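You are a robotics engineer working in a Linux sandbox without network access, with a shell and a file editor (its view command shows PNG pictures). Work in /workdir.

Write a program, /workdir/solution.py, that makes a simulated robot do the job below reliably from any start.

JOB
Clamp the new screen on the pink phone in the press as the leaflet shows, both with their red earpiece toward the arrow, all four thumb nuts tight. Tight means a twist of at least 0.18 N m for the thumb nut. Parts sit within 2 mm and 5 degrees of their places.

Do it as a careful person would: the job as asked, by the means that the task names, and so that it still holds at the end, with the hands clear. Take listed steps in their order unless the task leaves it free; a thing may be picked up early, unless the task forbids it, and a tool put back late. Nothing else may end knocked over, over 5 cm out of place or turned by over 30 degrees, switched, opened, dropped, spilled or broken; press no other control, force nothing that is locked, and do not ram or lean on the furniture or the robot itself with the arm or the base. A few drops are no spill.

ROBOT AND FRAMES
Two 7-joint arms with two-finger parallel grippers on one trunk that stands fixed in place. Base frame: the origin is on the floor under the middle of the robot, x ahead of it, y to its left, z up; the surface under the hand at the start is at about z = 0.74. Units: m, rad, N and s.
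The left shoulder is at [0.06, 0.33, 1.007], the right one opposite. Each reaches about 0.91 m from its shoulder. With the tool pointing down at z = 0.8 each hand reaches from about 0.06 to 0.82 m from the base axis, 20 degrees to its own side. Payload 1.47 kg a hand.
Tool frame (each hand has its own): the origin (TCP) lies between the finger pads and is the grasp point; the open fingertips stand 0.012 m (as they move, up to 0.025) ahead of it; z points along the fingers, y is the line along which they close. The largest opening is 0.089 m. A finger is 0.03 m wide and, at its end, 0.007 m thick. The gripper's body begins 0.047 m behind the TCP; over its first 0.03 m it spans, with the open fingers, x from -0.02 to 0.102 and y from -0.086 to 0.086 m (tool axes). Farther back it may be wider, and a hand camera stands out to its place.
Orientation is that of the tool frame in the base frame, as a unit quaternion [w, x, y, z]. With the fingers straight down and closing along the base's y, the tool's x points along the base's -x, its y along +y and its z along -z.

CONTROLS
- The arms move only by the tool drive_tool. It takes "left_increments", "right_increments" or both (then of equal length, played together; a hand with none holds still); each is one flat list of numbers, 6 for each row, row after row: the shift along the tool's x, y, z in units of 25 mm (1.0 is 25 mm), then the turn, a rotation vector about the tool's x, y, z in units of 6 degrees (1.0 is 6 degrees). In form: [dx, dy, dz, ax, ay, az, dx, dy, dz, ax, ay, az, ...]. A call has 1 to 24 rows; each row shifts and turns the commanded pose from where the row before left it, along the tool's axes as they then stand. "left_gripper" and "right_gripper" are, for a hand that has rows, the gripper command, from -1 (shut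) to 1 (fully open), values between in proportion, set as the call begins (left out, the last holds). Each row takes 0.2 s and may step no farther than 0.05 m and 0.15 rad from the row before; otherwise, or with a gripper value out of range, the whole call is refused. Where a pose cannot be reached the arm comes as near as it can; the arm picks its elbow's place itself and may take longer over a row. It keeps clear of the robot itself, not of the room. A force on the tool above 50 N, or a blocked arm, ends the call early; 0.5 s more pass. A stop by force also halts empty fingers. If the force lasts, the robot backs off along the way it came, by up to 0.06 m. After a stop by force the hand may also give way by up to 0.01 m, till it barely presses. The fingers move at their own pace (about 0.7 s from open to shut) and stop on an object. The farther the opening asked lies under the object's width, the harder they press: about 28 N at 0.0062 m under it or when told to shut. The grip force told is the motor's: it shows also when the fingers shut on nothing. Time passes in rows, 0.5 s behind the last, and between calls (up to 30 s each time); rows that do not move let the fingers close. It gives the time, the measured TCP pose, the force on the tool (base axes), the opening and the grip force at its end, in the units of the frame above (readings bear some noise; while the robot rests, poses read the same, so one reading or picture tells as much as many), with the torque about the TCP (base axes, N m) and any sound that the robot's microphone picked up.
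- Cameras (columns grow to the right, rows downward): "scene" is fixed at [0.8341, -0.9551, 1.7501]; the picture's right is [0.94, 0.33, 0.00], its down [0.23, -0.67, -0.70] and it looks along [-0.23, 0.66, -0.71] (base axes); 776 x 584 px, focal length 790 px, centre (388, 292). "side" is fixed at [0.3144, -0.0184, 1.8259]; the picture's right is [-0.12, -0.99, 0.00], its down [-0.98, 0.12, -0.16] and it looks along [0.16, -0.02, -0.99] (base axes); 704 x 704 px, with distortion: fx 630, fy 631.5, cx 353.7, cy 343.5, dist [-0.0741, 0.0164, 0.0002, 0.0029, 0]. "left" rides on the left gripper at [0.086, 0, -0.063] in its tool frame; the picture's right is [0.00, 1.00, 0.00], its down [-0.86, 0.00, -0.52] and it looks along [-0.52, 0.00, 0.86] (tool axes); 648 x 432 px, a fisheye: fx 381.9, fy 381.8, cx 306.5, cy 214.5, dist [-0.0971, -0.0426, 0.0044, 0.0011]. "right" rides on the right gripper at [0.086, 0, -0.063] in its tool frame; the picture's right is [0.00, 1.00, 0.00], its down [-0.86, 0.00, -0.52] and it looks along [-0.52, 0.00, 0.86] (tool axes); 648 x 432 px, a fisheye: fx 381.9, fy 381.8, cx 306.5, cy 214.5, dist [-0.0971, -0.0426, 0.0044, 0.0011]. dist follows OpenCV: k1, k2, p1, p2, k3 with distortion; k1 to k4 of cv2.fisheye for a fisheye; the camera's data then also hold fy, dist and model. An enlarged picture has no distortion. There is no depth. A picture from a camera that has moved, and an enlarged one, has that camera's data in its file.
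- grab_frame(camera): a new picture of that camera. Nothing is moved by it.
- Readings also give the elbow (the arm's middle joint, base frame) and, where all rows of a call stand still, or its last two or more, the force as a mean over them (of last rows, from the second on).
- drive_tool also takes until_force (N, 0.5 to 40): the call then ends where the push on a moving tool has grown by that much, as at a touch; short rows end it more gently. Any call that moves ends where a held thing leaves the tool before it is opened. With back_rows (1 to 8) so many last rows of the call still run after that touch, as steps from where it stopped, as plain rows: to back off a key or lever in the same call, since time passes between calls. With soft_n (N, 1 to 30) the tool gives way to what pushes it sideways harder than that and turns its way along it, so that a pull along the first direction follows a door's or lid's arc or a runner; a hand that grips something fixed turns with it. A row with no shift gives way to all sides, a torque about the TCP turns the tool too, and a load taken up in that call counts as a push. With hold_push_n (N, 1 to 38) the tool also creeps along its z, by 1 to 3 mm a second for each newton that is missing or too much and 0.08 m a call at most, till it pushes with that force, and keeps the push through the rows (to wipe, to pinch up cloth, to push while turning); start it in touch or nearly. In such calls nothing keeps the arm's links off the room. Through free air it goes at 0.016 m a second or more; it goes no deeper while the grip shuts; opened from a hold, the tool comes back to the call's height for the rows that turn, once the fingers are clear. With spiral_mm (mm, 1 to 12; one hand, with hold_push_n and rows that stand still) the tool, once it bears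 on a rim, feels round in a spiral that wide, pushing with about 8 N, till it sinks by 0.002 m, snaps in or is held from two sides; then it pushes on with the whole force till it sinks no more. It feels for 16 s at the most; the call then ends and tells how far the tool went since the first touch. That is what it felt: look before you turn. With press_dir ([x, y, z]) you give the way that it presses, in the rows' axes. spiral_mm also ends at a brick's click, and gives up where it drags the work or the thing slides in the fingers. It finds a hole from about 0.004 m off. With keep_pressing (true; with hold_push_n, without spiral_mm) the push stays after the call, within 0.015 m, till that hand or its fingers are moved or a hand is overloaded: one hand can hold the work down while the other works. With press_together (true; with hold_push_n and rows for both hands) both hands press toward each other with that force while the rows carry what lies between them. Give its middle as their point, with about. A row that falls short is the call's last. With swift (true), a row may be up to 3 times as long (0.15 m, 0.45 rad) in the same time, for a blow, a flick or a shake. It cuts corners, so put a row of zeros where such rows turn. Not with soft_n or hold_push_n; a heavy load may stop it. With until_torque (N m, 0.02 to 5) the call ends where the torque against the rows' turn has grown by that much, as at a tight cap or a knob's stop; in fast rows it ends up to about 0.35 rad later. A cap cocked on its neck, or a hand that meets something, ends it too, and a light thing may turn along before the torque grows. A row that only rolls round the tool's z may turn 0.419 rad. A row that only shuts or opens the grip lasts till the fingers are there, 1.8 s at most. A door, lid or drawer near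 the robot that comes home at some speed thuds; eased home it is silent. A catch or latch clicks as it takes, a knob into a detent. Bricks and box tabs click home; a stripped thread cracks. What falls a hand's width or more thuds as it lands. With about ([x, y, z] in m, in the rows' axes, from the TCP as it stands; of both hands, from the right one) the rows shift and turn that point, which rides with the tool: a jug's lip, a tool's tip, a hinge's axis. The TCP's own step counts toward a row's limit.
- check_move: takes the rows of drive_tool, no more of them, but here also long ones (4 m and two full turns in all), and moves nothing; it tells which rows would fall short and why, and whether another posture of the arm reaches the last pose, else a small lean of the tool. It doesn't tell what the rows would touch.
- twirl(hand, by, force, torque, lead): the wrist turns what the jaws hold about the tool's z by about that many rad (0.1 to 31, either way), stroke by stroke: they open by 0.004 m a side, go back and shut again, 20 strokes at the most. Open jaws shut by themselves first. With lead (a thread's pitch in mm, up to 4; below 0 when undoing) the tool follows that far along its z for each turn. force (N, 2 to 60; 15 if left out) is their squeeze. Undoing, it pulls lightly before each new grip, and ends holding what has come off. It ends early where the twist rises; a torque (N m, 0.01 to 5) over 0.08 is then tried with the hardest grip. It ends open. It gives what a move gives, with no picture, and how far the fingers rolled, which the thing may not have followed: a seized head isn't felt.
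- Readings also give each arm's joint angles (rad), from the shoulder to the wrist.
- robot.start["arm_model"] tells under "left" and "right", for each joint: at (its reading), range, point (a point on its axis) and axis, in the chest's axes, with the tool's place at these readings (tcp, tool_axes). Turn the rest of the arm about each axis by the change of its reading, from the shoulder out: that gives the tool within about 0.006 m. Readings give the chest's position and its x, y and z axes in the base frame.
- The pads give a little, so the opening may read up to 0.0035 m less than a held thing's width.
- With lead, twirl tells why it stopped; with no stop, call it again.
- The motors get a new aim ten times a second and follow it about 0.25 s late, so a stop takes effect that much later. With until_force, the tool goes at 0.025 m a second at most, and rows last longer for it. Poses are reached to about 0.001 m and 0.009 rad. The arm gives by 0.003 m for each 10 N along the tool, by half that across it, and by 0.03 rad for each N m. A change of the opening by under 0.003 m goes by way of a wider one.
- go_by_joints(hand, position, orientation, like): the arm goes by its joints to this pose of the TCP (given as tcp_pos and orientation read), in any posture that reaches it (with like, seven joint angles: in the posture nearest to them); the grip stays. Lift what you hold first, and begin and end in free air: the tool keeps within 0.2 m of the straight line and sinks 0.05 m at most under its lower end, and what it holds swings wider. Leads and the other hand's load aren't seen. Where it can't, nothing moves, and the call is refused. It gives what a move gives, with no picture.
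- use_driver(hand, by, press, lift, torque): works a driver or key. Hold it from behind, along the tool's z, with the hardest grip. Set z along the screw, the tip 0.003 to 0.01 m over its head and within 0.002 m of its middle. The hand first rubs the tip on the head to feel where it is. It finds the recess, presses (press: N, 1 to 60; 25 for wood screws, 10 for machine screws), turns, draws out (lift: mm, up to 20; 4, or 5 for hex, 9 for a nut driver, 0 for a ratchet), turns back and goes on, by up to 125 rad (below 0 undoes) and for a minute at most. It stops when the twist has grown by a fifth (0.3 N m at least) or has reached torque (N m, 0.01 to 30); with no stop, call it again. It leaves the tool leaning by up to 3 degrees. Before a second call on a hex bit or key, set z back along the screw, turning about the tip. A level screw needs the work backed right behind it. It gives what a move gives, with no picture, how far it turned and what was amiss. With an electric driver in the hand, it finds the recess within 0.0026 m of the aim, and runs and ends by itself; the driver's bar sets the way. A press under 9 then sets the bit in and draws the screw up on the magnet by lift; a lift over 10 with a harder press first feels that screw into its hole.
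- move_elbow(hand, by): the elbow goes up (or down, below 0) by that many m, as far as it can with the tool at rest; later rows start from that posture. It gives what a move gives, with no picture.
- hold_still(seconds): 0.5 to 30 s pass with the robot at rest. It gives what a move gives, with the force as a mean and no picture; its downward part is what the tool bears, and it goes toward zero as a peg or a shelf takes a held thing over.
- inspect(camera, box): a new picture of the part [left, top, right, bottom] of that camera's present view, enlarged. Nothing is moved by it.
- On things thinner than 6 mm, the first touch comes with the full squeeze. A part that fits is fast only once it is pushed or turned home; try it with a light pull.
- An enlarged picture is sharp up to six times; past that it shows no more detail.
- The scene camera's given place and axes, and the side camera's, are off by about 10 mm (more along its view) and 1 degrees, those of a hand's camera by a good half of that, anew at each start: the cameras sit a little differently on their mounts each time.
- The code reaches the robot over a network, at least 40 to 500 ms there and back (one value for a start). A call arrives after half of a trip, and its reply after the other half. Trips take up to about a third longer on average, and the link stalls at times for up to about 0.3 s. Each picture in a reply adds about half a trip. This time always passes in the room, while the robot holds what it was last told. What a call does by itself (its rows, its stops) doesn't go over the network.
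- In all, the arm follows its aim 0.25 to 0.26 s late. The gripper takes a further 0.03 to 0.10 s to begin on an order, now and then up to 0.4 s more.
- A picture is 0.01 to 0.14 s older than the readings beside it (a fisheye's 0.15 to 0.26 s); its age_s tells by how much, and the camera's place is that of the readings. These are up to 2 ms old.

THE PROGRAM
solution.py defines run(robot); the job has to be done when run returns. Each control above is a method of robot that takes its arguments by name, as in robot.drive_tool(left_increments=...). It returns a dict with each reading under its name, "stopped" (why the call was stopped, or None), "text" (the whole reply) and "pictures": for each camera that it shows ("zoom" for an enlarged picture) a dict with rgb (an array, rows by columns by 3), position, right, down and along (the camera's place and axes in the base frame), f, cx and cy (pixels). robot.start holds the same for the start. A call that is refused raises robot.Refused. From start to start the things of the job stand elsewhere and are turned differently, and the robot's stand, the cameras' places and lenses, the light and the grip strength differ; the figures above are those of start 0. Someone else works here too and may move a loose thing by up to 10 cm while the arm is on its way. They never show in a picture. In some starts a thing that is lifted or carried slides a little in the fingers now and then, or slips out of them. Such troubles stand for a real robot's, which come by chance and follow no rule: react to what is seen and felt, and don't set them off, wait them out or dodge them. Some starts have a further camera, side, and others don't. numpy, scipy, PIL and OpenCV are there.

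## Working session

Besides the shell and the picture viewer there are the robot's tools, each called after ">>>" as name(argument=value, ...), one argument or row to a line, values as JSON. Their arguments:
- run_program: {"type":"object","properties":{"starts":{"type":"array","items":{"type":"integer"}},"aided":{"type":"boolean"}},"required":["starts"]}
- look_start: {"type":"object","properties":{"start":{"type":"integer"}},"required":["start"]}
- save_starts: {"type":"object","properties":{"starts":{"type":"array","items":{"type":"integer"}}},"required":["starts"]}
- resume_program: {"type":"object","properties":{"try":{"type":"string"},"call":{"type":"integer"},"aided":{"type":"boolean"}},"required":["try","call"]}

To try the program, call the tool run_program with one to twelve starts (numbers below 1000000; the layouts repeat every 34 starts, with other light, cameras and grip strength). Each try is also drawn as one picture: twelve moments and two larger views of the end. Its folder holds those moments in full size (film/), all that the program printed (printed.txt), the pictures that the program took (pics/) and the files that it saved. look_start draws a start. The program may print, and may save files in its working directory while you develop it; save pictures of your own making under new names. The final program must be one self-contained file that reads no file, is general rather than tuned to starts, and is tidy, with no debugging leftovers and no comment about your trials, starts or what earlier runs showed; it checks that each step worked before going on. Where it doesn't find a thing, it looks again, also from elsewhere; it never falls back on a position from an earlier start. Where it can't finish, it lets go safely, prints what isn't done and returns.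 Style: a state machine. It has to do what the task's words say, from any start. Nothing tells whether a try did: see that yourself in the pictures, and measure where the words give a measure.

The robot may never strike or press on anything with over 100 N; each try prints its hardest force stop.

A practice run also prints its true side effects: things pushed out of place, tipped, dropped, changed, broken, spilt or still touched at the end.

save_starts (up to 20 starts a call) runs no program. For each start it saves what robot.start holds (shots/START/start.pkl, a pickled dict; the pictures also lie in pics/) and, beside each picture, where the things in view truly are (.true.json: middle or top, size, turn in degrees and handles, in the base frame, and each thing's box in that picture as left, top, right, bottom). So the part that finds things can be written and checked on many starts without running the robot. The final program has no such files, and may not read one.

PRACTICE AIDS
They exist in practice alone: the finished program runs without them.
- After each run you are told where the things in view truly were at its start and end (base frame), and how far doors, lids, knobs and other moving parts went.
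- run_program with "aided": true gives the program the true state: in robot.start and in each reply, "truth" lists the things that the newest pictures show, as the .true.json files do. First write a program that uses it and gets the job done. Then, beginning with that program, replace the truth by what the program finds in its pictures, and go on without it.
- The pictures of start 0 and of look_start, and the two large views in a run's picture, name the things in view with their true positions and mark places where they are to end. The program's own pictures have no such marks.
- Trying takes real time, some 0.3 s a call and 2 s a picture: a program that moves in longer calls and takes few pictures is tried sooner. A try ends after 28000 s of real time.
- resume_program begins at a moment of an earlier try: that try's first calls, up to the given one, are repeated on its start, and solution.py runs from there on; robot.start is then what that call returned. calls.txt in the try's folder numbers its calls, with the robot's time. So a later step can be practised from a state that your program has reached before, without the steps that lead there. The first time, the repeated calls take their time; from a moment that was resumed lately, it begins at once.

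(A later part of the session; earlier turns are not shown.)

```bash
cd /workdir; sed -n 860,1290p solution.py
```

```text
                return True
        if distance(self.tool, goal) > 3 * MM + within:
            raise Trouble(f'the {self.hand} arm falls short of its aim')
        return False

    def open_to(self, opening):
        command = float(np.clip(2 * opening / FULL_OPENING - 1, -1, 1))
        self.load = None
        self.reading = self.robot.drive_tool(**{f'{self.hand}_increments': [0.0] * 6,
                                                f'{self.hand}_gripper': command})

    def feel_load(self):
        """Tell by the opening whether the load is in the fingers, and which way round."""
        kind = self.load
        if self.holds_on_edge:
            roll = np.arctan2(self.hold[1, 2], -self.hold[2, 2])
            self.hold = frame(turn=(np.copysign(90 * DEG, roll) - roll, 0, 0)) @ self.hold
            self.hold[1:3, 3] = 0, fingertip(self.opening) - kind.width / 2
        elif not 0.75 * kind.width < self.opening < kind.width + 4 * MM:
            self.load = None
            raise Trouble(f'the {kind.name} is not in the fingers')

    def view_of(self, picture):
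        return View(picture, self.camera, self.read('tcp_pos'), self.opening)

    def look(self):
        self.reading = self.robot.hold_still(seconds=0.5)
        return self.view_of(self.robot.grab_frame(camera=self.hand)['pictures'][self.hand])

    def look_closely(self, kind, pose, margin):
        """An enlarged view of a thing that is expected at a pose."""
        self.reading = self.robot.hold_still(seconds=0.5)
        rays = apply(inv(self.tool @ self.camera.mount) @ pose, kind.hull)
        pixels = to_pixels(self.camera.lens, rays)
        pad = margin * self.camera.lens['f'] / norm(rays, axis=1).mean()
        size = self.camera.size
        half = np.minimum(np.ptp(pixels, axis=0).max() / 2 + pad, size / 2)
        middle = np.clip((pixels.min(0) + pixels.max(0)) / 2, half, size - half)
        box = [int(v) for v in (*(middle - half), *(middle + half))]
        return self.view_of(self.robot.inspect(camera=self.hand, box=box)['pictures']['zoom'])


# ---------------------------------------------------------------- planning

HOVER = 0.07            # from where a thing is measured before it is grasped
LAST_LOOK = 0.025       # and from where it is looked at once more
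FINGER_ROOM = 4.5 * MM  # between each open finger and the thing
LOOSE_TOP = 45 * MM     # no loose thing stands higher over the bench, wherever it is moved
START_TURN = 0.65       # rad by which a nut is turned onto its thread before it is let go
LEANS = (-30 * DEG, 55 * DEG)   # of the tool close to the bench; above zero, its camera rises
# The tilts at which a part comes to rest, from how far off it finds each, and the work left then.
RESTS = [(0.0, 45 * DEG, 0), (90 * DEG, 12 * DEG, 8), (180 * DEG, 40 * DEG, 25)]


class Obstacles:
    """The bench's heights, widened for the fingers, for the hand's body and for travel."""

    def __init__(self, bench, without=None):
        heights = bench.heights(without)
        self.bench = bench
        self.near, self.wide = grown(heights, 2 * MM), grown(heights, 8 * MM)
        self.far = np.maximum(grown(heights, 18 * MM), bench.z + LOOSE_TOP)

    def finger_gap(self, tool, opening):
        points = apply(tool, finger_points(opening))
        return (points[:, 2] - look_up(self.near, points)).min()

    def leaflet_gap(self, tool, opening):
        return self.bench.leaflet_gap(apply(tool, hand_points(opening)))

    def body_is_clear(self, tool, opening):
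        points = apply(tool, body_points(opening))
        return ((points[:, 2] - look_up(self.wide, points)).min() > 4 * MM
                and self.leaflet_gap(tool, opening) > 0)

    def block_view(self, tool, place):
        points = np.linspace(place + 8 * MM * UP, apply(tool, EYE), 30)
        return (points[:, 2] < look_up(self.wide, points)).any()

    def way_is_clear(self, poses, points):
        swept = np.vstack([apply(pose, points) for pose in poses])
        return min((swept[:, 2] - look_up(self.far, swept)).min(),
                   self.bench.leaflet_gap(swept)) > 12 * MM


def hand_points(opening):
    return np.vstack([finger_points(opening), body_points(opening)])


def route(arm, goal, obstacles):
    """The lowest clear way to a pose: up, across and down."""
    start, points = arm.tool, hand_points(arm.opening)
    if arm.load:
        points = np.vstack([points, apply(arm.hold, arm.load.hull)])
    for z in min(start[2, 3], goal[2, 3]) + np.arange(0, 0.4, 0.005):
        across = arm.sweep(*(arm.drawn_in(raised(end, max(0, z - end[2, 3])))
                             for end in (start, goal)))
        between = [(a + b) / 2 for a, b in zip(across, across[1:])]
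        if obstacles.way_is_clear(across + between, points):
            return across + [goal]
    raise Trouble('there is no clear way')


def viewpoints(arm, target, obstacles, count):
    """Tool poses that look at a point from directions as unlike as the arm can reach."""
    points, options = hand_points(FULL_OPENING), []
    for yaw, pitch, roll in product(range(0, 360, 20), (-10, 10, 30), (-18, 0, 18)):
        turned = yawed(yaw * DEG) @ DOWN @ frame(turn=(roll * DEG, pitch * DEG, 0))
        camera = turned @ arm.camera.mount
        for length in (0.22, 0.27, 0.32):
            tool = frame(target - camera[:3, 3] - length * camera[:3, 2]) @ turned
            if arm.reaches(tool, 0.015) and obstacles.way_is_clear([raised(tool, -0.02)], points):
                cost = 4 * length + 0.1 * (slant(tool) - camera[2, 2])
                options.append((np.r_[2 * tool[2, :2], tool[:2, 0]], cost, tool))
                break
    chosen = []
    while options and len(chosen) < count:
        chosen.append(max(options, key=lambda option: min(
            [norm(option[0] - other[0]) for other in chosen] + [2]) - option[1]))
        options = [option for option in options if option is not chosen[-1]]
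    return sorted((tool for _, _, tool in chosen), key=arm.wrist_turn)


def plan_seating(arm, kind, hold, seats, obstacles, spare=0.0):
    """The seat that suits this arm and hold best; None if none does."""
    if slant(hold) > (35 if kind is NUT else 63) * DEG:
        return None
    tool_in_part, opening, options = inv(hold), kind.width + 2 * FINGER_ROOM, []
    for seat in seats:
        tools = [seat @ yawed(-turn) @ tool_in_part for turn in {0, START_TURN * (kind is NUT)}]
        if all(arm.reaches(raised(tool, 0.012), spare) and obstacles.body_is_clear(tool, opening)
               and obstacles.finger_gap(tool, opening) > -2 * MM for tool in tools):
            # Far studs go first, while it is still open which arm brings the next nut.
            far = norm(seat[:3, 3] - arm.shoulder) if kind is NUT else 0
            options.append((max(abs(arm.wrist_turn(tool) - np.pi) - 30 * far
                                + 40 * max(0.0, arm.stretch(tool) - 0.63) for tool in tools), seat))
    return min(options, key=lambda option: option[0])[1] if options else None


def plan_release(kind, hold):
    """The cost and the tool's lean of putting a part down as nearly upright as its hold allows.

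    A nut that is upside down thus comes to lie on its rim, and from there upright.
    """
    level = np.arctan2(hold[0, 2], -hold[2, 2])
    part, fingers, options = apply(hold, kind.hull), finger_points(kind.width), []
    for lean in [np.clip(level, *LEANS), *np.linspace(*LEANS, 18)]:
        up = np.array([np.sin(lean), 0, -np.cos(lean)])
        tilt = np.arccos(np.clip(up @ hold[:3, 2], -1, 1))
        drop = max(0.0, (part @ up).min() - (fingers @ up).min())
        cost = abs(lean) / (45 * DEG) + drop / (2 * MM)
        options += [(cost + work + abs(tilt - rest) / (15 * DEG), lean)
                    for rest, leeway, work in RESTS if abs(tilt - rest) < leeway]
    return min(options, default=(np.inf, 0.0))


def grips(kind, pose):
    """Tool poses that hold a part, with their costs.

    The tool may lean on a round part, and stay more upright than a flat one that lies aslant.
    """
    if kind not in FLAT:
        leans = [sign * lean for lean in (3, 6, 12, *range(20, 180, 10)) for sign in (1, -1)]
        ways = [(0, 0, shift, abs(shift) / 4) for shift in (0, 4, -4, 8, -8)]
        ways += [(0, lean, shift, abs(shift) / 5) for lean in leans for shift in (0, 9, -9)]
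        yaws = range(0, 360, 10)
    else:
        ways = [(roll, 0, shift, abs(shift) / 12 + abs(roll) / 4)
                for roll in range(-30, 31, 6) for shift in np.linspace(-45, 45, 13)]
        yaws = (0, 180)
    for yaw, (roll, lean, shift, cost) in product(yaws, ways):
        depth = kind.overlap - fingertip(kind.width) + kind.width / 2 * np.sin(abs(roll) * DEG)
        tool = (pose @ frame(kind.waist * UP, yaw * DEG * UP) @ DOWN
                @ frame(turn=(roll * DEG, lean * DEG, 0)) @ frame((shift * MM, 0, depth)))
        if slant(tool) < 63 * DEG:
            yield cost + abs(lean) / 18 + slant(tool) / (36 * DEG), tool


def fit_grip(kind, pose, tool, obstacles):
    """A grip, raised over what lies beside the part, and what that costs."""
    wide = kind.width + 2 * FINGER_ROOM
    lift = max(0.0, 0.5 * MM - min(obstacles.finger_gap(tool, opening)
                                   for opening in (wide, kind.width)))
    tool = raised(tool, lift)
    hold = inv(tool) @ pose
    aside, _, ahead = kind.middle(hold)
    if kind in FLAT:
        ahead += kind.width / 2 * abs(hold[2, 1])       # to its farther edge
    if (ahead > fingertip(kind.width) - kind.overlap * (1 - abs(pose[2, 2])) / 2
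            or kind not in FLAT and abs(aside) > HALF_FINGER - 2 * MM
            or not all(obstacles.body_is_clear(step, wide) and obstacles.finger_gap(step, wide) > 0
                       for step in (backed(tool, back) for back in np.linspace(0, HOVER, 6)))):
        return tool, np.inf
    return tool, (4 * lift / kind.overlap + 250 * max(0.0, 0.02 - obstacles.leaflet_gap(tool, wide))
                  + 3 * obstacles.block_view(backed(tool, LAST_LOOK), kind.middle(pose)))


def plan_grasp(arms, kind, pose, seats, obstacles, failed, inertia):
    """The best arm and tool pose to take a part with, or None twice if no grasp fits.

    Grasps that have failed cost more, and so does, by the inertia, leaving the present hover.
    """
    best = (np.inf, None, None)
    for cost, tool in sorted(grips(kind, pose), key=lambda grip: grip[0]):
        if cost > best[0]:
            break
        if not any(arm.reaches(tool) for arm in arms):
            continue
        tool, extra = fit_grip(kind, pose, tool, obstacles)
        hold = inv(tool) @ pose
        for arm in arms:
            if cost + extra >= best[0] or not (arm.reaches(tool)
                                               and arm.reaches(backed(tool, HOVER / 3))):
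                continue
            total = (cost + extra + 0.5 * abs(arm.wrist_turn(tool) - np.pi)
                     + 40 * max(0.0, arm.stretch(tool) - 0.6, (0.42 - arm.stretch(tool)) / 2)
                     + 60 * max(0.0, -arm.side * tool[1, 3] - 0.18)
                     + inertia * (not close(arm.tool, backed(tool, HOVER), 0.03))
                     + 6 * sum(hand is arm and close(other, tool, 0.03) for hand, other in failed))
            if total < best[0] and plan_seating(arm, kind, hold, seats, obstacles, 8 * MM) is None:
                total += 4 + plan_release(kind, hold)[0]
            best = min(best, (total, arm, tool), key=lambda plan: plan[0])
    return best[1:]


def plan_nut_grip(arms, nut):
    """The first arm that reaches a nut on its stud, and its tool pose, leaning only if it must."""
    middle = NUT.middle(nut)
    for lean, arm in product(np.arange(8) * DEG, arms):
        turned = joined(middle, np.zeros(3), arm.bearing(frame(middle)) + np.pi)
        tool = backed(turned @ frame(turn=(0, lean, 0)), fingertip(NUT.width) - 5 * MM)
        if arm.reaches(tool, 0.01):
            return arm, tool
    raise Trouble('no arm reaches a stud')


def plan_setting_aside(arm, arms, bench, obstacles):
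    """The tool's pose to put its load down on the bare mat, within easy reach of both arms."""
    kind = arm.load
    roll = -15 * DEG * arm.hold[1, 2] * arm.holds_on_edge      # so that it sinks onto its back
    leaning = DOWN @ frame(turn=(roll, plan_release(kind, arm.hold)[1], 0))
    points = apply(leaning, np.vstack([apply(arm.hold, kind.hull), finger_points(kind.width)]))
    leaning[:3, 3] = -np.r_[kind.middle(leaning @ arm.hold)[:2], points[:, 2].min()]
    room = cv2.distanceTransform((bench.heights() < bench.z + MM).astype(np.uint8),
                                 cv2.DIST_L2, 5)[::5, ::5] * CELL
    shoulders = np.array([other.shoulder for other in arms])

    def awkwardness(tool):
        part = tool @ arm.hold
        side = part[:3, 2] + UP / 2     # from where it will be taken again
        stretch = norm(part[:3, 3] + WRIST_BACK * side / norm(side) - shoulders, axis=1).min()
        return (abs(arm.wrist_turn(tool) - np.pi) / 2 + 10 * abs(stretch - 0.5)
                + (kind is not NUT) * norm(turn_of(inv(bench.press) @ part)))

    for margin in (0.06, 0.04, 0.025, 0.01):
        places = GRID[::5, ::5][room > kind.radius + margin]
        for place in sorted(places, key=lambda p: norm(p - arm.tool[:2, 3])):
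            if norm(place - shoulders[:, :2], axis=1).max() > 0.66 or abs(place[1]) > 0.18:
                continue
            tools = [frame((*place, bench.z), k * 15 * DEG * UP) @ leaning for k in range(24)]
            for tool in sorted(tools, key=awkwardness):
                if (arm.reaches(tool, 0.02) and abs(arm.wrist_turn(tool) - np.pi) < 120 * DEG
                        and arm.stretch(tool) > 0.35
                        and obstacles.body_is_clear(raised(tool, 2 * MM), arm.opening)):
                    return tool
    raise Trouble(f'there is no free place for the {kind.name}')


# ---------------------------------------------------------------- the job

class State(Enum):
    SURVEY = auto()
    CALIBRATE = auto()
    NEXT_PART = auto()
    FIND = auto()
    APPROACH = auto()
    GRASP = auto()
    CARRY = auto()
    SET_ASIDE = auto()
    SEAT = auto()
    START_NUT = auto()
    RUN_DOWN = auto()
    CHECK = auto()
    TIGHTEN = auto()
    PROVE = auto()
    RECOVER = auto()
    GIVE_UP = auto()
    PARK = auto()
    END = auto()


SETBACKS_A_PART = 20
SNUG_TWIST, TIGHT_TWIST = 0.06, 0.28    # N m
PROOF_TWIST = 0.2       # N m: the 0.18 of the job, and room for the readings' noise
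CONFIRMED = 0.4         # the share of a thing's edges that a view must show


class Job:
    """The state machine: each state is a method that returns the next state."""

    def __init__(self, robot):
        self.robot = robot
        self.arms = [Arm(robot, hand) for hand in ('left', 'right')]
        self.bench = Bench()
        self.views = []         # the wide views so far
        self.failed = []        # arm and tool pose of each grasp that failed
        self.setbacks = 0
        self.calibrated = False
        self.kind = None        # the part in work
        self.pose = None        # where it is believed to be
        self.tool = None        # the pose planned for the tool
        self.seat_pose = None   # where it is to go
        self.tight = set()      # the studs whose nuts have proved tight

    def run(self):
        state = State.SURVEY
        while state is not State.END:
            try:
                state = getattr(self, state.name.lower())()
            except (Trouble, self.robot.Refused) as trouble:
                print(f'{state.name}: {trouble}')
                self.setbacks += 1
                state = {State.GIVE_UP: State.PARK, State.PARK: State.END}.get(state, State.RECOVER)
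            if self.setbacks > SETBACKS_A_PART:
                self.setbacks = 0
                state = State.GIVE_UP
        missing = [kind.name for kind in STACK[len(self.bench.fitted):]]
        if len(self.tight) < len(STUDS):
            missing.append(f'{len(STUDS) - len(self.tight)} tight thumb nuts')
        print('not done: ' + ', '.join(missing) if missing else 'the screen is clamped')

    # ------------------------------------------------------------ moving

    def move(self, arm, goal):
        arm.follow(route(arm, goal, Obstacles(self.bench)))
        if arm.read('elbow')[2] < arm.shoulder[2] - 0.03:
            arm.reading = self.robot.move_elbow(hand=arm.hand, by=0.15)
        arm.settle(goal, 4 * MM)

    def go_home(self, arm):
        try:
            if not close(arm.tool, arm.home, 0.03):
                self.move(arm, arm.home)
        finally:
            if arm.is_twisted and arm.tool[2, 3] > self.bench.z + 0.17:
                arm.untwist()

    def travel(self, arm, goal):
        """Bring an arm to a pose, after the other one has made room."""
        for other in self.arms:
            if other is not arm or (arm.is_twisted and not arm.load):
                self.go_home(other)
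        self.arm = arm
        self.move(arm, goal)

    def go_and_face(self, place):
        """Point the nearer hand's camera at a place, from another side after each setback."""
        arm = min(self.arms, key=lambda arm: norm(place - arm.shoulder))
        tools = viewpoints(arm, place, Obstacles(self.bench), 1 + self.setbacks % 3)
        if tools:
            self.travel(arm, tools[self.setbacks % len(tools)])
        return bool(tools)

    def gap(self, pose):
        """How far what is held is above a pose."""
        return (self.arm.tool @ self.arm.hold)[2, 3] - pose[2, 3]

    def lower(self, way, force):
        """Lower what is held until it touches."""
        self.arm.follow([raised(self.arm.tool, -way)], step=2 * MM, until_force=force)

    def press_down(self, poses, force, **options):
        down = (-self.arm.tool[2, :3]).tolist()
        self.arm.follow(poses, hold_push_n=force, press_dir=down, **options)

    def let_go(self, back=0.06):
        """Open the fingers a little and draw back along them."""
        arm = self.arm
        arm.open_to(self.kind.width + 2 * FINGER_ROOM)
        arm.follow([arm.drawn_in(backed(arm.tool, length)) for length in (0.015, back)], step=0.02)

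    def get_clear(self):
        """Lift the hand from the work, and let go of what does not come along."""
        arm = self.arm
        if arm.load:
            lift = np.clip(self.bench.z + STUD_TOP + 0.012 - (arm.tool @ arm.hold)[2, 3], 0, 0.04)
            if not arm.follow([arm.drawn_in(raised(arm.tool, lift))], step=5 * MM, until_force=15):
                return
        if self.kind and arm.tool[2, 3] < self.bench.z + 0.13:
            with suppress(Trouble):
                self.let_go(0.08)

    def straddle(self, nut):
        """Bring open fingers round a nut that is on its stud."""
        arm, tool = plan_nut_grip(sorted(self.arms, key=lambda arm: arm is not self.arm), nut)
        self.travel(arm, arm.drawn_in(backed(tool, 0.03)))
        arm.open_to(NUT.width + 3 * FINGER_ROOM)
        arm.settle(backed(tool, 0.015), 1.5 * MM)
        if arm.settle(tool, 0.5 * MM, step=5 * MM, until_force=5):
            raise Trouble('the fingers met something beside a nut')

    def twirl(self, angle, twist):
        """Turn a nut by an angle, or until it resists with a twist."""
        arm = self.arm
        for _ in range(8):
            arm.reading = self.robot.twirl(hand=arm.hand, by=float(np.clip(angle, 0.5, 31)),
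                                           force=15, torque=twist, lead=PITCH / MM)
            angle -= abs(arm.reading['fingers rolled'])
            if angle < 1 or arm.reading['stopped']:
                break

    def twist_held(self):
        """Turn a nut on in small steps until it is tight or the fingers slip over its corners.

        Returns the highest twist that the wrist has read at rest twice running.
        """
        arm = self.arm
        arm.open_to(0)
        last, held, narrowest = 0.0, 0.0, arm.opening
        for _ in range(40):
            arm.follow([arm.tool @ yawed(0.05)])
            twist = -arm.tool[:3, 2] @ arm.read('ft_torque')
            last, held = twist, max(held, (last + twist) / 2)
            narrowest = min(narrowest, arm.opening)
            if held >= TIGHT_TWIST or arm.opening > narrowest + 1.5 * MM:
                break
        return held

    # ------------------------------------------------------------ the press
```

```bash
cd /workdir; sed -n 1290,1690p solution.py
```

```text
    def nuts(self):
        return [pose for kind, pose in self.bench.fitted if kind is NUT]

    def on_studs(self, height):
        return [self.bench.press @ frame((*place, height)) for place in STUDS]

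    def stack_height(self):
        return PRESS.height + sum(kind.height for kind, _ in self.bench.fitted if kind is not NUT)

    def seats(self):
        """The poses in which the part in work may go into the press."""
        if self.kind is NUT:
            free = [tip for tip in self.on_studs(STUD_TOP)
                    if all(distance(tip, nut) > 0.03 for nut in self.nuts())]
            return [tip @ yawed(yaw * DEG) for tip in free for yaw in range(0, 360, 30)]
        return [self.bench.press @ frame((0, 0, self.stack_height()), (0, 0, k * np.pi))
                for k in range(self.kind.symmetry)]

    def is_on_stud(self):
        """Whether the part in work is an upright nut on a free stud, which is then its seat."""
        for tip in self.seats() if self.kind is NUT and tilt_of(self.pose) < 7 * DEG else []:
            x, y, z = (inv(tip) @ self.pose)[:3, 3]
            if np.hypot(x, y) < 2.5 * MM and -10 * MM < z < 4 * MM:
                self.seat_pose = tip
                return True
        return False

    # ------------------------------------------------------------ looking

    def remember(self, view):
        self.bench.take_in(view, self.bench.in_sight(view) if self.calibrated else True)
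        self.views.append(view)
        return view

    def forget_part(self, views):
        """Take the part in work out of views that show it where it no longer is."""
        points = apply(self.pose, self.kind.hull)
        middle = points.mean(0)
        for view in views:
            view.blot_out(middle + (points - middle) * (1 + 6 * MM / self.kind.radius))

    def spot(self, view):
        """Where a view shows the part in work, on the bench or astray on the press.

        Of several, the one near the place where it was last known counts.
        """
        kind, bench = self.kind, self.bench
        on_bench = bench.in_sight(view) & bench.mat()
        levels = [(BOARD_HEIGHT / 2 if kind in (NUT, PLATE) else 10 * MM, on_bench)]
        if self.pose is not None and view is self.views[-1]:
            top = max(self.stack_height() + 3 * MM, PIN_TOP)
            on_press = inside(apply(bench.press, PRESS.hull), kind.radius)
            for nut in self.nuts():
                on_press &= ~bench.covered_by(NUT, nut, view, top + kind.height)
            levels.append((top, on_press))
        found = []
        for level, allowed in levels:
            for score, rough in search(kind, view, bench.z + level, allowed):
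                pose, share = fit(kind, rough, view, 10 * MM, 5 * MM, 5 * DEG)
                away = 0 if self.pose is None else norm((rough - self.pose)[:2, 3])
                if (share > 0.3 and score + share > 1.2) or (kind is NUT and score > 0.85):
                    found.append((score + share - 10 * max(0.0, away - 0.02),
                                  rough if kind is NUT else pose))
        return max(found, key=lambda item: item[0])[1] if found else None

    def measure_lying(self, guess):
        """How the part lies near a guess, and the share of its edges that confirm it."""
        kind = self.kind
        view = self.arm.look_closely(kind, guess, 12 * MM)
        pose, share = measure(kind, guess, ways_to_lie(kind, guess), view)
        if kind is NUT:
            # A view tells a small thing's distance poorly, but nothing lies below the bench.
            ray, sunk = view.ray_to(pose), self.bench.z - apply(pose, NUT.hull)[:, 2].min()
            tilt = tilt_of(pose)
            tilt = np.round(tilt / (90 * DEG)) * 90 * DEG if is_steady(pose) else tilt
            heading = np.arctan2(pose[1, 2], pose[0, 2]) * (np.sin(tilt) > 0.01)
            pose = NUT.lying(NUT.middle(pose) + ray / ray[2] * max(0.0, sunk), tilt, heading)
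        return pose, share

    def measure_hold(self):
        """See how the part sits in the fingers, where it may have slid or swung."""
        arm, kind = self.arm, self.kind
        view = arm.look_closely(kind, arm.tool @ arm.hold, 14 * MM)
        tips = frame((0, 0, fingertip(kind.width) - 3 * MM))
        holds = [tips @ frame((shift * MM, 0, 0), (0, swing * DEG, 0)) @ inv(tips) @ arm.hold
                 for shift, swing in product((-1, 0, 1) * np.array(5 if kind is NUT else 12),
                                             (-24, -10, 0, 10, 24))]
        holds += [NUT.flipped(arm.hold)] * (kind is NUT)
        guess = view.tool @ arm.hold
        pose, share = measure(kind, guess, view.tool @ holds, view)
        if share < CONFIRMED:
            raise Trouble(f'the {kind.name} does not show clearly in the fingers')
        if kind is NUT:
            # Its distance shows poorly, so the former estimate counts unless it has slid aside.
            ray, back = view.ray_to(pose), NUT.middle(guess) - NUT.middle(pose)
            trust = 1 / (1 + ((norm(np.cross(back, ray)) + MM) / (3 * MM)) ** 2)
            pose = frame(ray * (ray @ back) * trust) @ pose
        self.pose, arm.hold = pose, inv(view.tool) @ pose

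    # ------------------------------------------------------------ states

    def survey(self):
        """Find the press and the leaflet roughly."""
        everywhere = np.ones(GRID.shape[:2], bool)
        found = [(score, *fit(PRESS, rough, view, 10 * MM, 4 * MM, 2 * DEG))
                 for view in [self.remember(arm.look()) for arm in self.arms]
                 for score, rough in search(PRESS, view, BENCH_Z, everywhere)[:3]]
        score, pose, share = max(found, key=lambda f: 2 * f[0] + f[2], default=(0, None, 0))
        self.bench.find_leaflet()
        if score < 0.85 or share < 0.5 or self.bench.leaflet is None:
            raise Trouble('the press or the leaflet is not in sight')
        yaw = np.arctan2(pose[1, 0], pose[0, 0])
        self.bench.press = frame((*pose[:2, 3], BENCH_Z), (0, 0, yaw))
        return State.CALIBRATE

    def calibrate(self):
        """Look at the press from several sides with each hand, and adjust cameras and press."""
        bench, enlarged = self.bench, []
        for arm in self.arms:
            self.go_home(arm)
        for arm in self.arms[::-1]:
            for tool in viewpoints(arm, bench.press[:3, 3], Obstacles(bench), 5):
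                self.travel(arm, tool)
                enlarged.append(arm.look_closely(PRESS, bench.press, 20 * MM))
                self.views.append(arm.look())
        for _ in range(2):
            bench.press, error = calibrate(enlarged, bench.press)
        if error > 0.3 * MM:
            raise Trouble('the views of the press do not agree')
        bench.z, bench.detail[:] = bench.press[2, 3], 0
        for view in self.views:
            bench.take_in(view, ageing=1.0)
        bench.find_leaflet()
        self.calibrated = True
        return State.NEXT_PART

    def next_part(self):
        parts = STACK + [NUT] * len(STUDS)
        self.setbacks, self.failed, self.pose = 0, [], None
        if len(self.bench.fitted) == len(parts):
            return State.TIGHTEN
        self.kind = parts[len(self.bench.fitted)]
        return State.FIND

    def new_views(self):
        """Look over the bench patch by patch, beginning where the part was last known."""
        last = self.bench.press if self.pose is None else self.pose
        patches = [np.array([x, y, self.bench.z])
                   for x, y in product((0.4, 0.6, 0.8), np.linspace(-0.35, 0.45, 5))]
        for place in sorted(patches + [last[:3, 3]], key=lambda p: norm(p - last[:3, 3])):
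            if self.go_and_face(place):
                yield self.remember(self.arm.look())

    def find(self):
        """Seek the part in the views so far, newest first, then in new ones."""
        for view in chain(self.views[::-1], self.new_views()):
            pose = self.spot(view)
            if pose is not None:
                self.pose = pose
                return State.APPROACH
        raise Trouble(f'the {self.kind.name} is nowhere in sight')

    def choose_grasp(self, view, inertia):
        """The arm and tool pose to take the part with, or None twice.

        What lies round the part counts only once a view has shown it from nearby. If it then
        seems to leave no room, the fingers feel their way.
        """
        hull = apply(self.pose, self.kind.hull)
        ignored = [inside(hull, 0.07)] if view is None else [
            self.bench.covered_by(self.kind, self.pose, view), inside(hull, 0.02)]
        for cells in ignored:
            arm, tool = plan_grasp(self.arms, self.kind, self.pose, self.seats(),
                                   Obstacles(self.bench, cells), self.failed, inertia)
            if arm:
                break
        return arm, tool

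    def approach(self):
        """Hover over the part and measure it there, until the planned grasp lies right ahead."""
        kind, view = self.kind, None
        for attempt in range(6):
            arm, self.tool = self.choose_grasp(view, attempt ** 2 + 1 if view else 0)
            if arm:
                hover = arm.drawn_in(backed(self.tool, HOVER))
                if view and arm is self.arm and close(arm.tool, hover, 0.03):
                    return State.GRASP
                self.failed.append((arm, self.tool))
                self.travel(arm, hover)
                self.failed.pop()
            elif view or not self.go_and_face(self.pose[:3, 3]):
                raise Trouble(f'the {kind.name} lies where no grasp fits')
            view = self.remember(self.arm.look())
            rough = self.spot(view)
            if rough is not None and norm(kind.middle(rough) - kind.middle(self.pose)) > 0.03:
                self.forget_part(self.views[:-1])
                self.pose, view = rough, None
                continue
            pose, share = self.measure_lying(self.pose if rough is None else rough)
            if share < (0.62 if rough is None else CONFIRMED):
                self.forget_part(self.views)
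                raise Trouble(f'the {kind.name} is no longer there')
            self.pose = pose
            if self.is_on_stud():
                self.setbacks += 1
                return State.RUN_DOWN
        raise Trouble(f'no steady view of the {kind.name}')

    def grasp(self):
        """Make sure that the part is still there, take it and lift it."""
        arm, kind = self.arm, self.kind
        self.failed.append((arm, self.tool))
        arm.open_to(kind.width + 2 * FINGER_ROOM)
        arm.settle(backed(self.tool, LAST_LOOK), 0.8 * MM, until_force=5)
        view = arm.look_closely(kind, self.pose, 12 * MM)
        seen, share = fit_closely(kind, self.pose, view)
        shift = np.cross(kind.middle(seen) - kind.middle(self.pose), view.ray_to(seen))
        if share < 0.2 or (share > 0.5 and norm(shift) > 3.5 * MM):
            self.forget_part(self.views)
            raise Trouble(f'the {kind.name} has been moved')
        if arm.settle(self.tool, 0.5 * MM, step=3 * MM, until_force=4):
            # Leave room for the fingertips, which swing forward as they close.
            swing = fingertip(kind.width) - fingertip(arm.opening)
            arm.follow([backed(arm.tool, swing + 0.5 * MM)])
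            short = kind.middle(inv(arm.tool) @ self.pose)[2] - fingertip(kind.width)
            if short > MM and distance(arm.tool, self.tool) > 3 * MM:
                raise Trouble(f'the fingers met something beside the {kind.name}')
        arm.open_to(0)
        arm.load, arm.hold = kind, inv(arm.tool) @ self.pose
        arm.feel_load()
        self.forget_part(self.views)
        lifted = raised(arm.tool, 0.008)
        clear = backed(lifted, 0.017 + 0.05 * np.sin(slant(lifted)))
        if arm.follow([arm.drawn_in(lifted), arm.drawn_in(clear)], step=5 * MM, until_force=15):
            arm.open_to(kind.width + 2 * FINGER_ROOM)
            raise Trouble(f'the {kind.name} is held fast')
        self.failed.pop()
        return State.CARRY

    def carry(self):
        """Decide by the hold whether the part can go straight to the press."""
        arm = self.arm
        if arm.holds_on_edge:
            return State.SET_ASIDE
        try:
            self.measure_hold()
        except Trouble:
            return State.SET_ASIDE
        self.seat_pose = plan_seating(arm, self.kind, arm.hold, self.seats(), Obstacles(self.bench))
        return State.SET_ASIDE if self.seat_pose is None else State.SEAT

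    def set_aside(self):
        """Put the part down where either hand can take it anew."""
        arm = self.arm
        self.setbacks += 1
        tool = plan_setting_aside(arm, self.arms, self.bench, Obstacles(self.bench))
        self.travel(arm, raised(tool, 0.03))
        self.lower(0.038, 4)
        self.pose, topples = arm.tool @ arm.hold, arm.holds_on_edge
        self.let_go()
        return State.RECOVER if topples else State.APPROACH

    def seat(self):
        """Line the part up just over the pins or studs, and lower it home."""
        arm, kind, seat = self.arm, self.kind, self.seat_pose
        entry = self.bench.z + (STUD_TOP if kind in (PLATE, NUT) else PIN_TOP) - seat[2, 3]
        self.travel(arm, raised(seat, entry + 0.012) @ inv(arm.hold))
        self.measure_hold()
        for _ in range(3):
            if plan_seating(arm, kind, arm.hold, [seat], Obstacles(self.bench)) is None:
                self.setbacks += 1
                return State.CARRY
            arm.settle(raised(seat, entry + 3 * MM) @ inv(arm.hold), 0.3 * MM, until_force=4)
            self.measure_hold()
            miss = inv(seat) @ self.pose
            if norm(miss[:2, 3]) < 0.8 * MM and askew(kind, miss) * kind.radius < 1 * MM:
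                break
        self.lower(self.gap(seat) + 2.5 * MM, 4 if kind is NUT else 5)
        for way in ({'soft_n': 1.5}, {'spiral_mm': 3}) if kind is not NUT else ():
            if self.gap(seat) > 1.8 * MM:
                self.press_down([arm.tool] * 8, 6, **way)
                self.measure_hold()
        if abs(self.gap(seat)) > 3.5 * MM:
            raise Trouble(f'the {kind.name} does not go into its place')
        if kind is NUT:
            return State.START_NUT
        self.let_go()
        return State.CHECK

    def start_nut(self):
        """Press and turn the nut onto its thread, and try it with a light pull."""
        arm = self.arm
        self.press_down([arm.tool], 5)
        axis = frame((arm.tool @ arm.hold)[:3, 3])
        self.press_down([axis @ yawed(-turn) @ inv(axis) @ arm.tool
                         for turn in np.linspace(0, START_TURN, 6)[1:]], 4)
        if self.gap(self.seat_pose) < -4 * MM:
            arm.hold = NUT.flipped(arm.hold)
            raise Trouble('the nut slides over the thread, so it is upside down')
        self.pose = arm.tool @ arm.hold
        if not arm.follow([raised(arm.tool, 9 * MM)], step=1 * MM, until_force=7):
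            raise Trouble('the nut has not caught its thread')
        self.let_go(0.03)
        return State.RUN_DOWN

    def run_down(self):
        """Turn the nut down, but not onto the plate: one nut alone would tip it."""
        nut = raised(self.seat_pose, min(0.0, (self.pose - self.seat_pose)[2, 3]))
        way = nut[2, 3] - self.bench.z - self.stack_height()
        self.straddle(nut)
        stiffness = 1 + min(self.setbacks, 3) / 2
        self.twirl((way - 0.7 * MM) / PITCH * 2 * np.pi, stiffness * SNUG_TWIST)
        self.let_go()
        return State.CHECK

    def check(self):
        """Look whether the part sits in its place."""
        kind, seat = self.kind, self.seat_pose
        place = raised(seat, self.bench.z + self.stack_height() - seat[2, 3])
        others = [raised(place, z * MM) for z in (6, 12, 18)] + [NUT.flipped(place)] * (kind is NUT)
        view = self.arm.look_closely(kind, place, 12 * MM)
        self.pose, share = measure(kind, place, others, view)
        miss = inv(place) @ self.pose
        if (share < CONFIRMED or norm(miss[:2, 3]) > 1.7 * MM or miss[2, 3] > 3 * MM
                or askew(kind, miss) > 4.5 * DEG):
            if share >= CONFIRMED and self.is_on_stud():
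                self.setbacks += 1
                return State.RUN_DOWN
            raise Trouble(f'the {kind.name} does not sit right')
        if kind in (PHONE, SCREEN) and not shows_earpiece(kind, self.pose, view):
            raise Trouble(f'the {kind.name} shows no earpiece toward the arrow')
        self.bench.fitted.append((kind, place))
        print(f'the {kind.name} is in place')
        return State.NEXT_PART

    def tighten(self):
        """Go round the nuts crosswise, first snug, then tight."""
        self.tight.clear()
        for twist, nut in product((SNUG_TWIST, TIGHT_TWIST), self.on_studs(self.stack_height())):
            self.straddle(nut)
            self.twirl(25, twist)
            self.let_go(0.025)
        return State.PROVE

    def prove(self):
        """Feel each nut's twist, and go over those again that do not hold enough."""
        for stud, nut in enumerate(self.on_studs(self.stack_height())):
            if stud not in self.tight:
                self.straddle(nut)
                twist = self.twist_held()
                self.let_go(0.025)
                print(f'thumb nut {stud + 1} holds {twist:.2f} N m')
                if twist >= PROOF_TWIST:
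                    self.tight.add(stud)
        if len(self.tight) == len(STUDS):
            return State.PARK
        self.setbacks += 3
        return State.PROVE

    def recover(self):
        """Get the hand clear, and take the work up again from what is now known."""
        arm = self.arm
        if not self.calibrated:
            for arm in self.arms:
                arm.follow([arm.drawn_in(frame((-0.03, -arm.side * 0.02, 0.03)) @ arm.tool)])
            return State.SURVEY
        self.get_clear()
        if self.setbacks % 4 == 3:
            self.go_home(arm)
        if arm.load:
            return State.CARRY if self.setbacks % 4 else State.SET_ASIDE
        if len(self.nuts()) == len(STUDS):
            return State.TIGHTEN
        self.remember(arm.look())
        return State.FIND

    def give_up(self):
        """Let go, and put down what is held."""
        self.get_clear()
        if self.arm.load:
            self.set_aside()
        return State.PARK

    def park(self):
        for arm in self.arms if self.bench.press is not None else ():
            self.go_home(arm)
        return State.END


def askew(kind, miss):
    """The angle by which a part is off its place; a round one may be turned about its axis."""
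    return norm(turn_of(miss)) if kind.symmetry else tilt_of(miss)


def run(robot):
    Job(robot).run()
```

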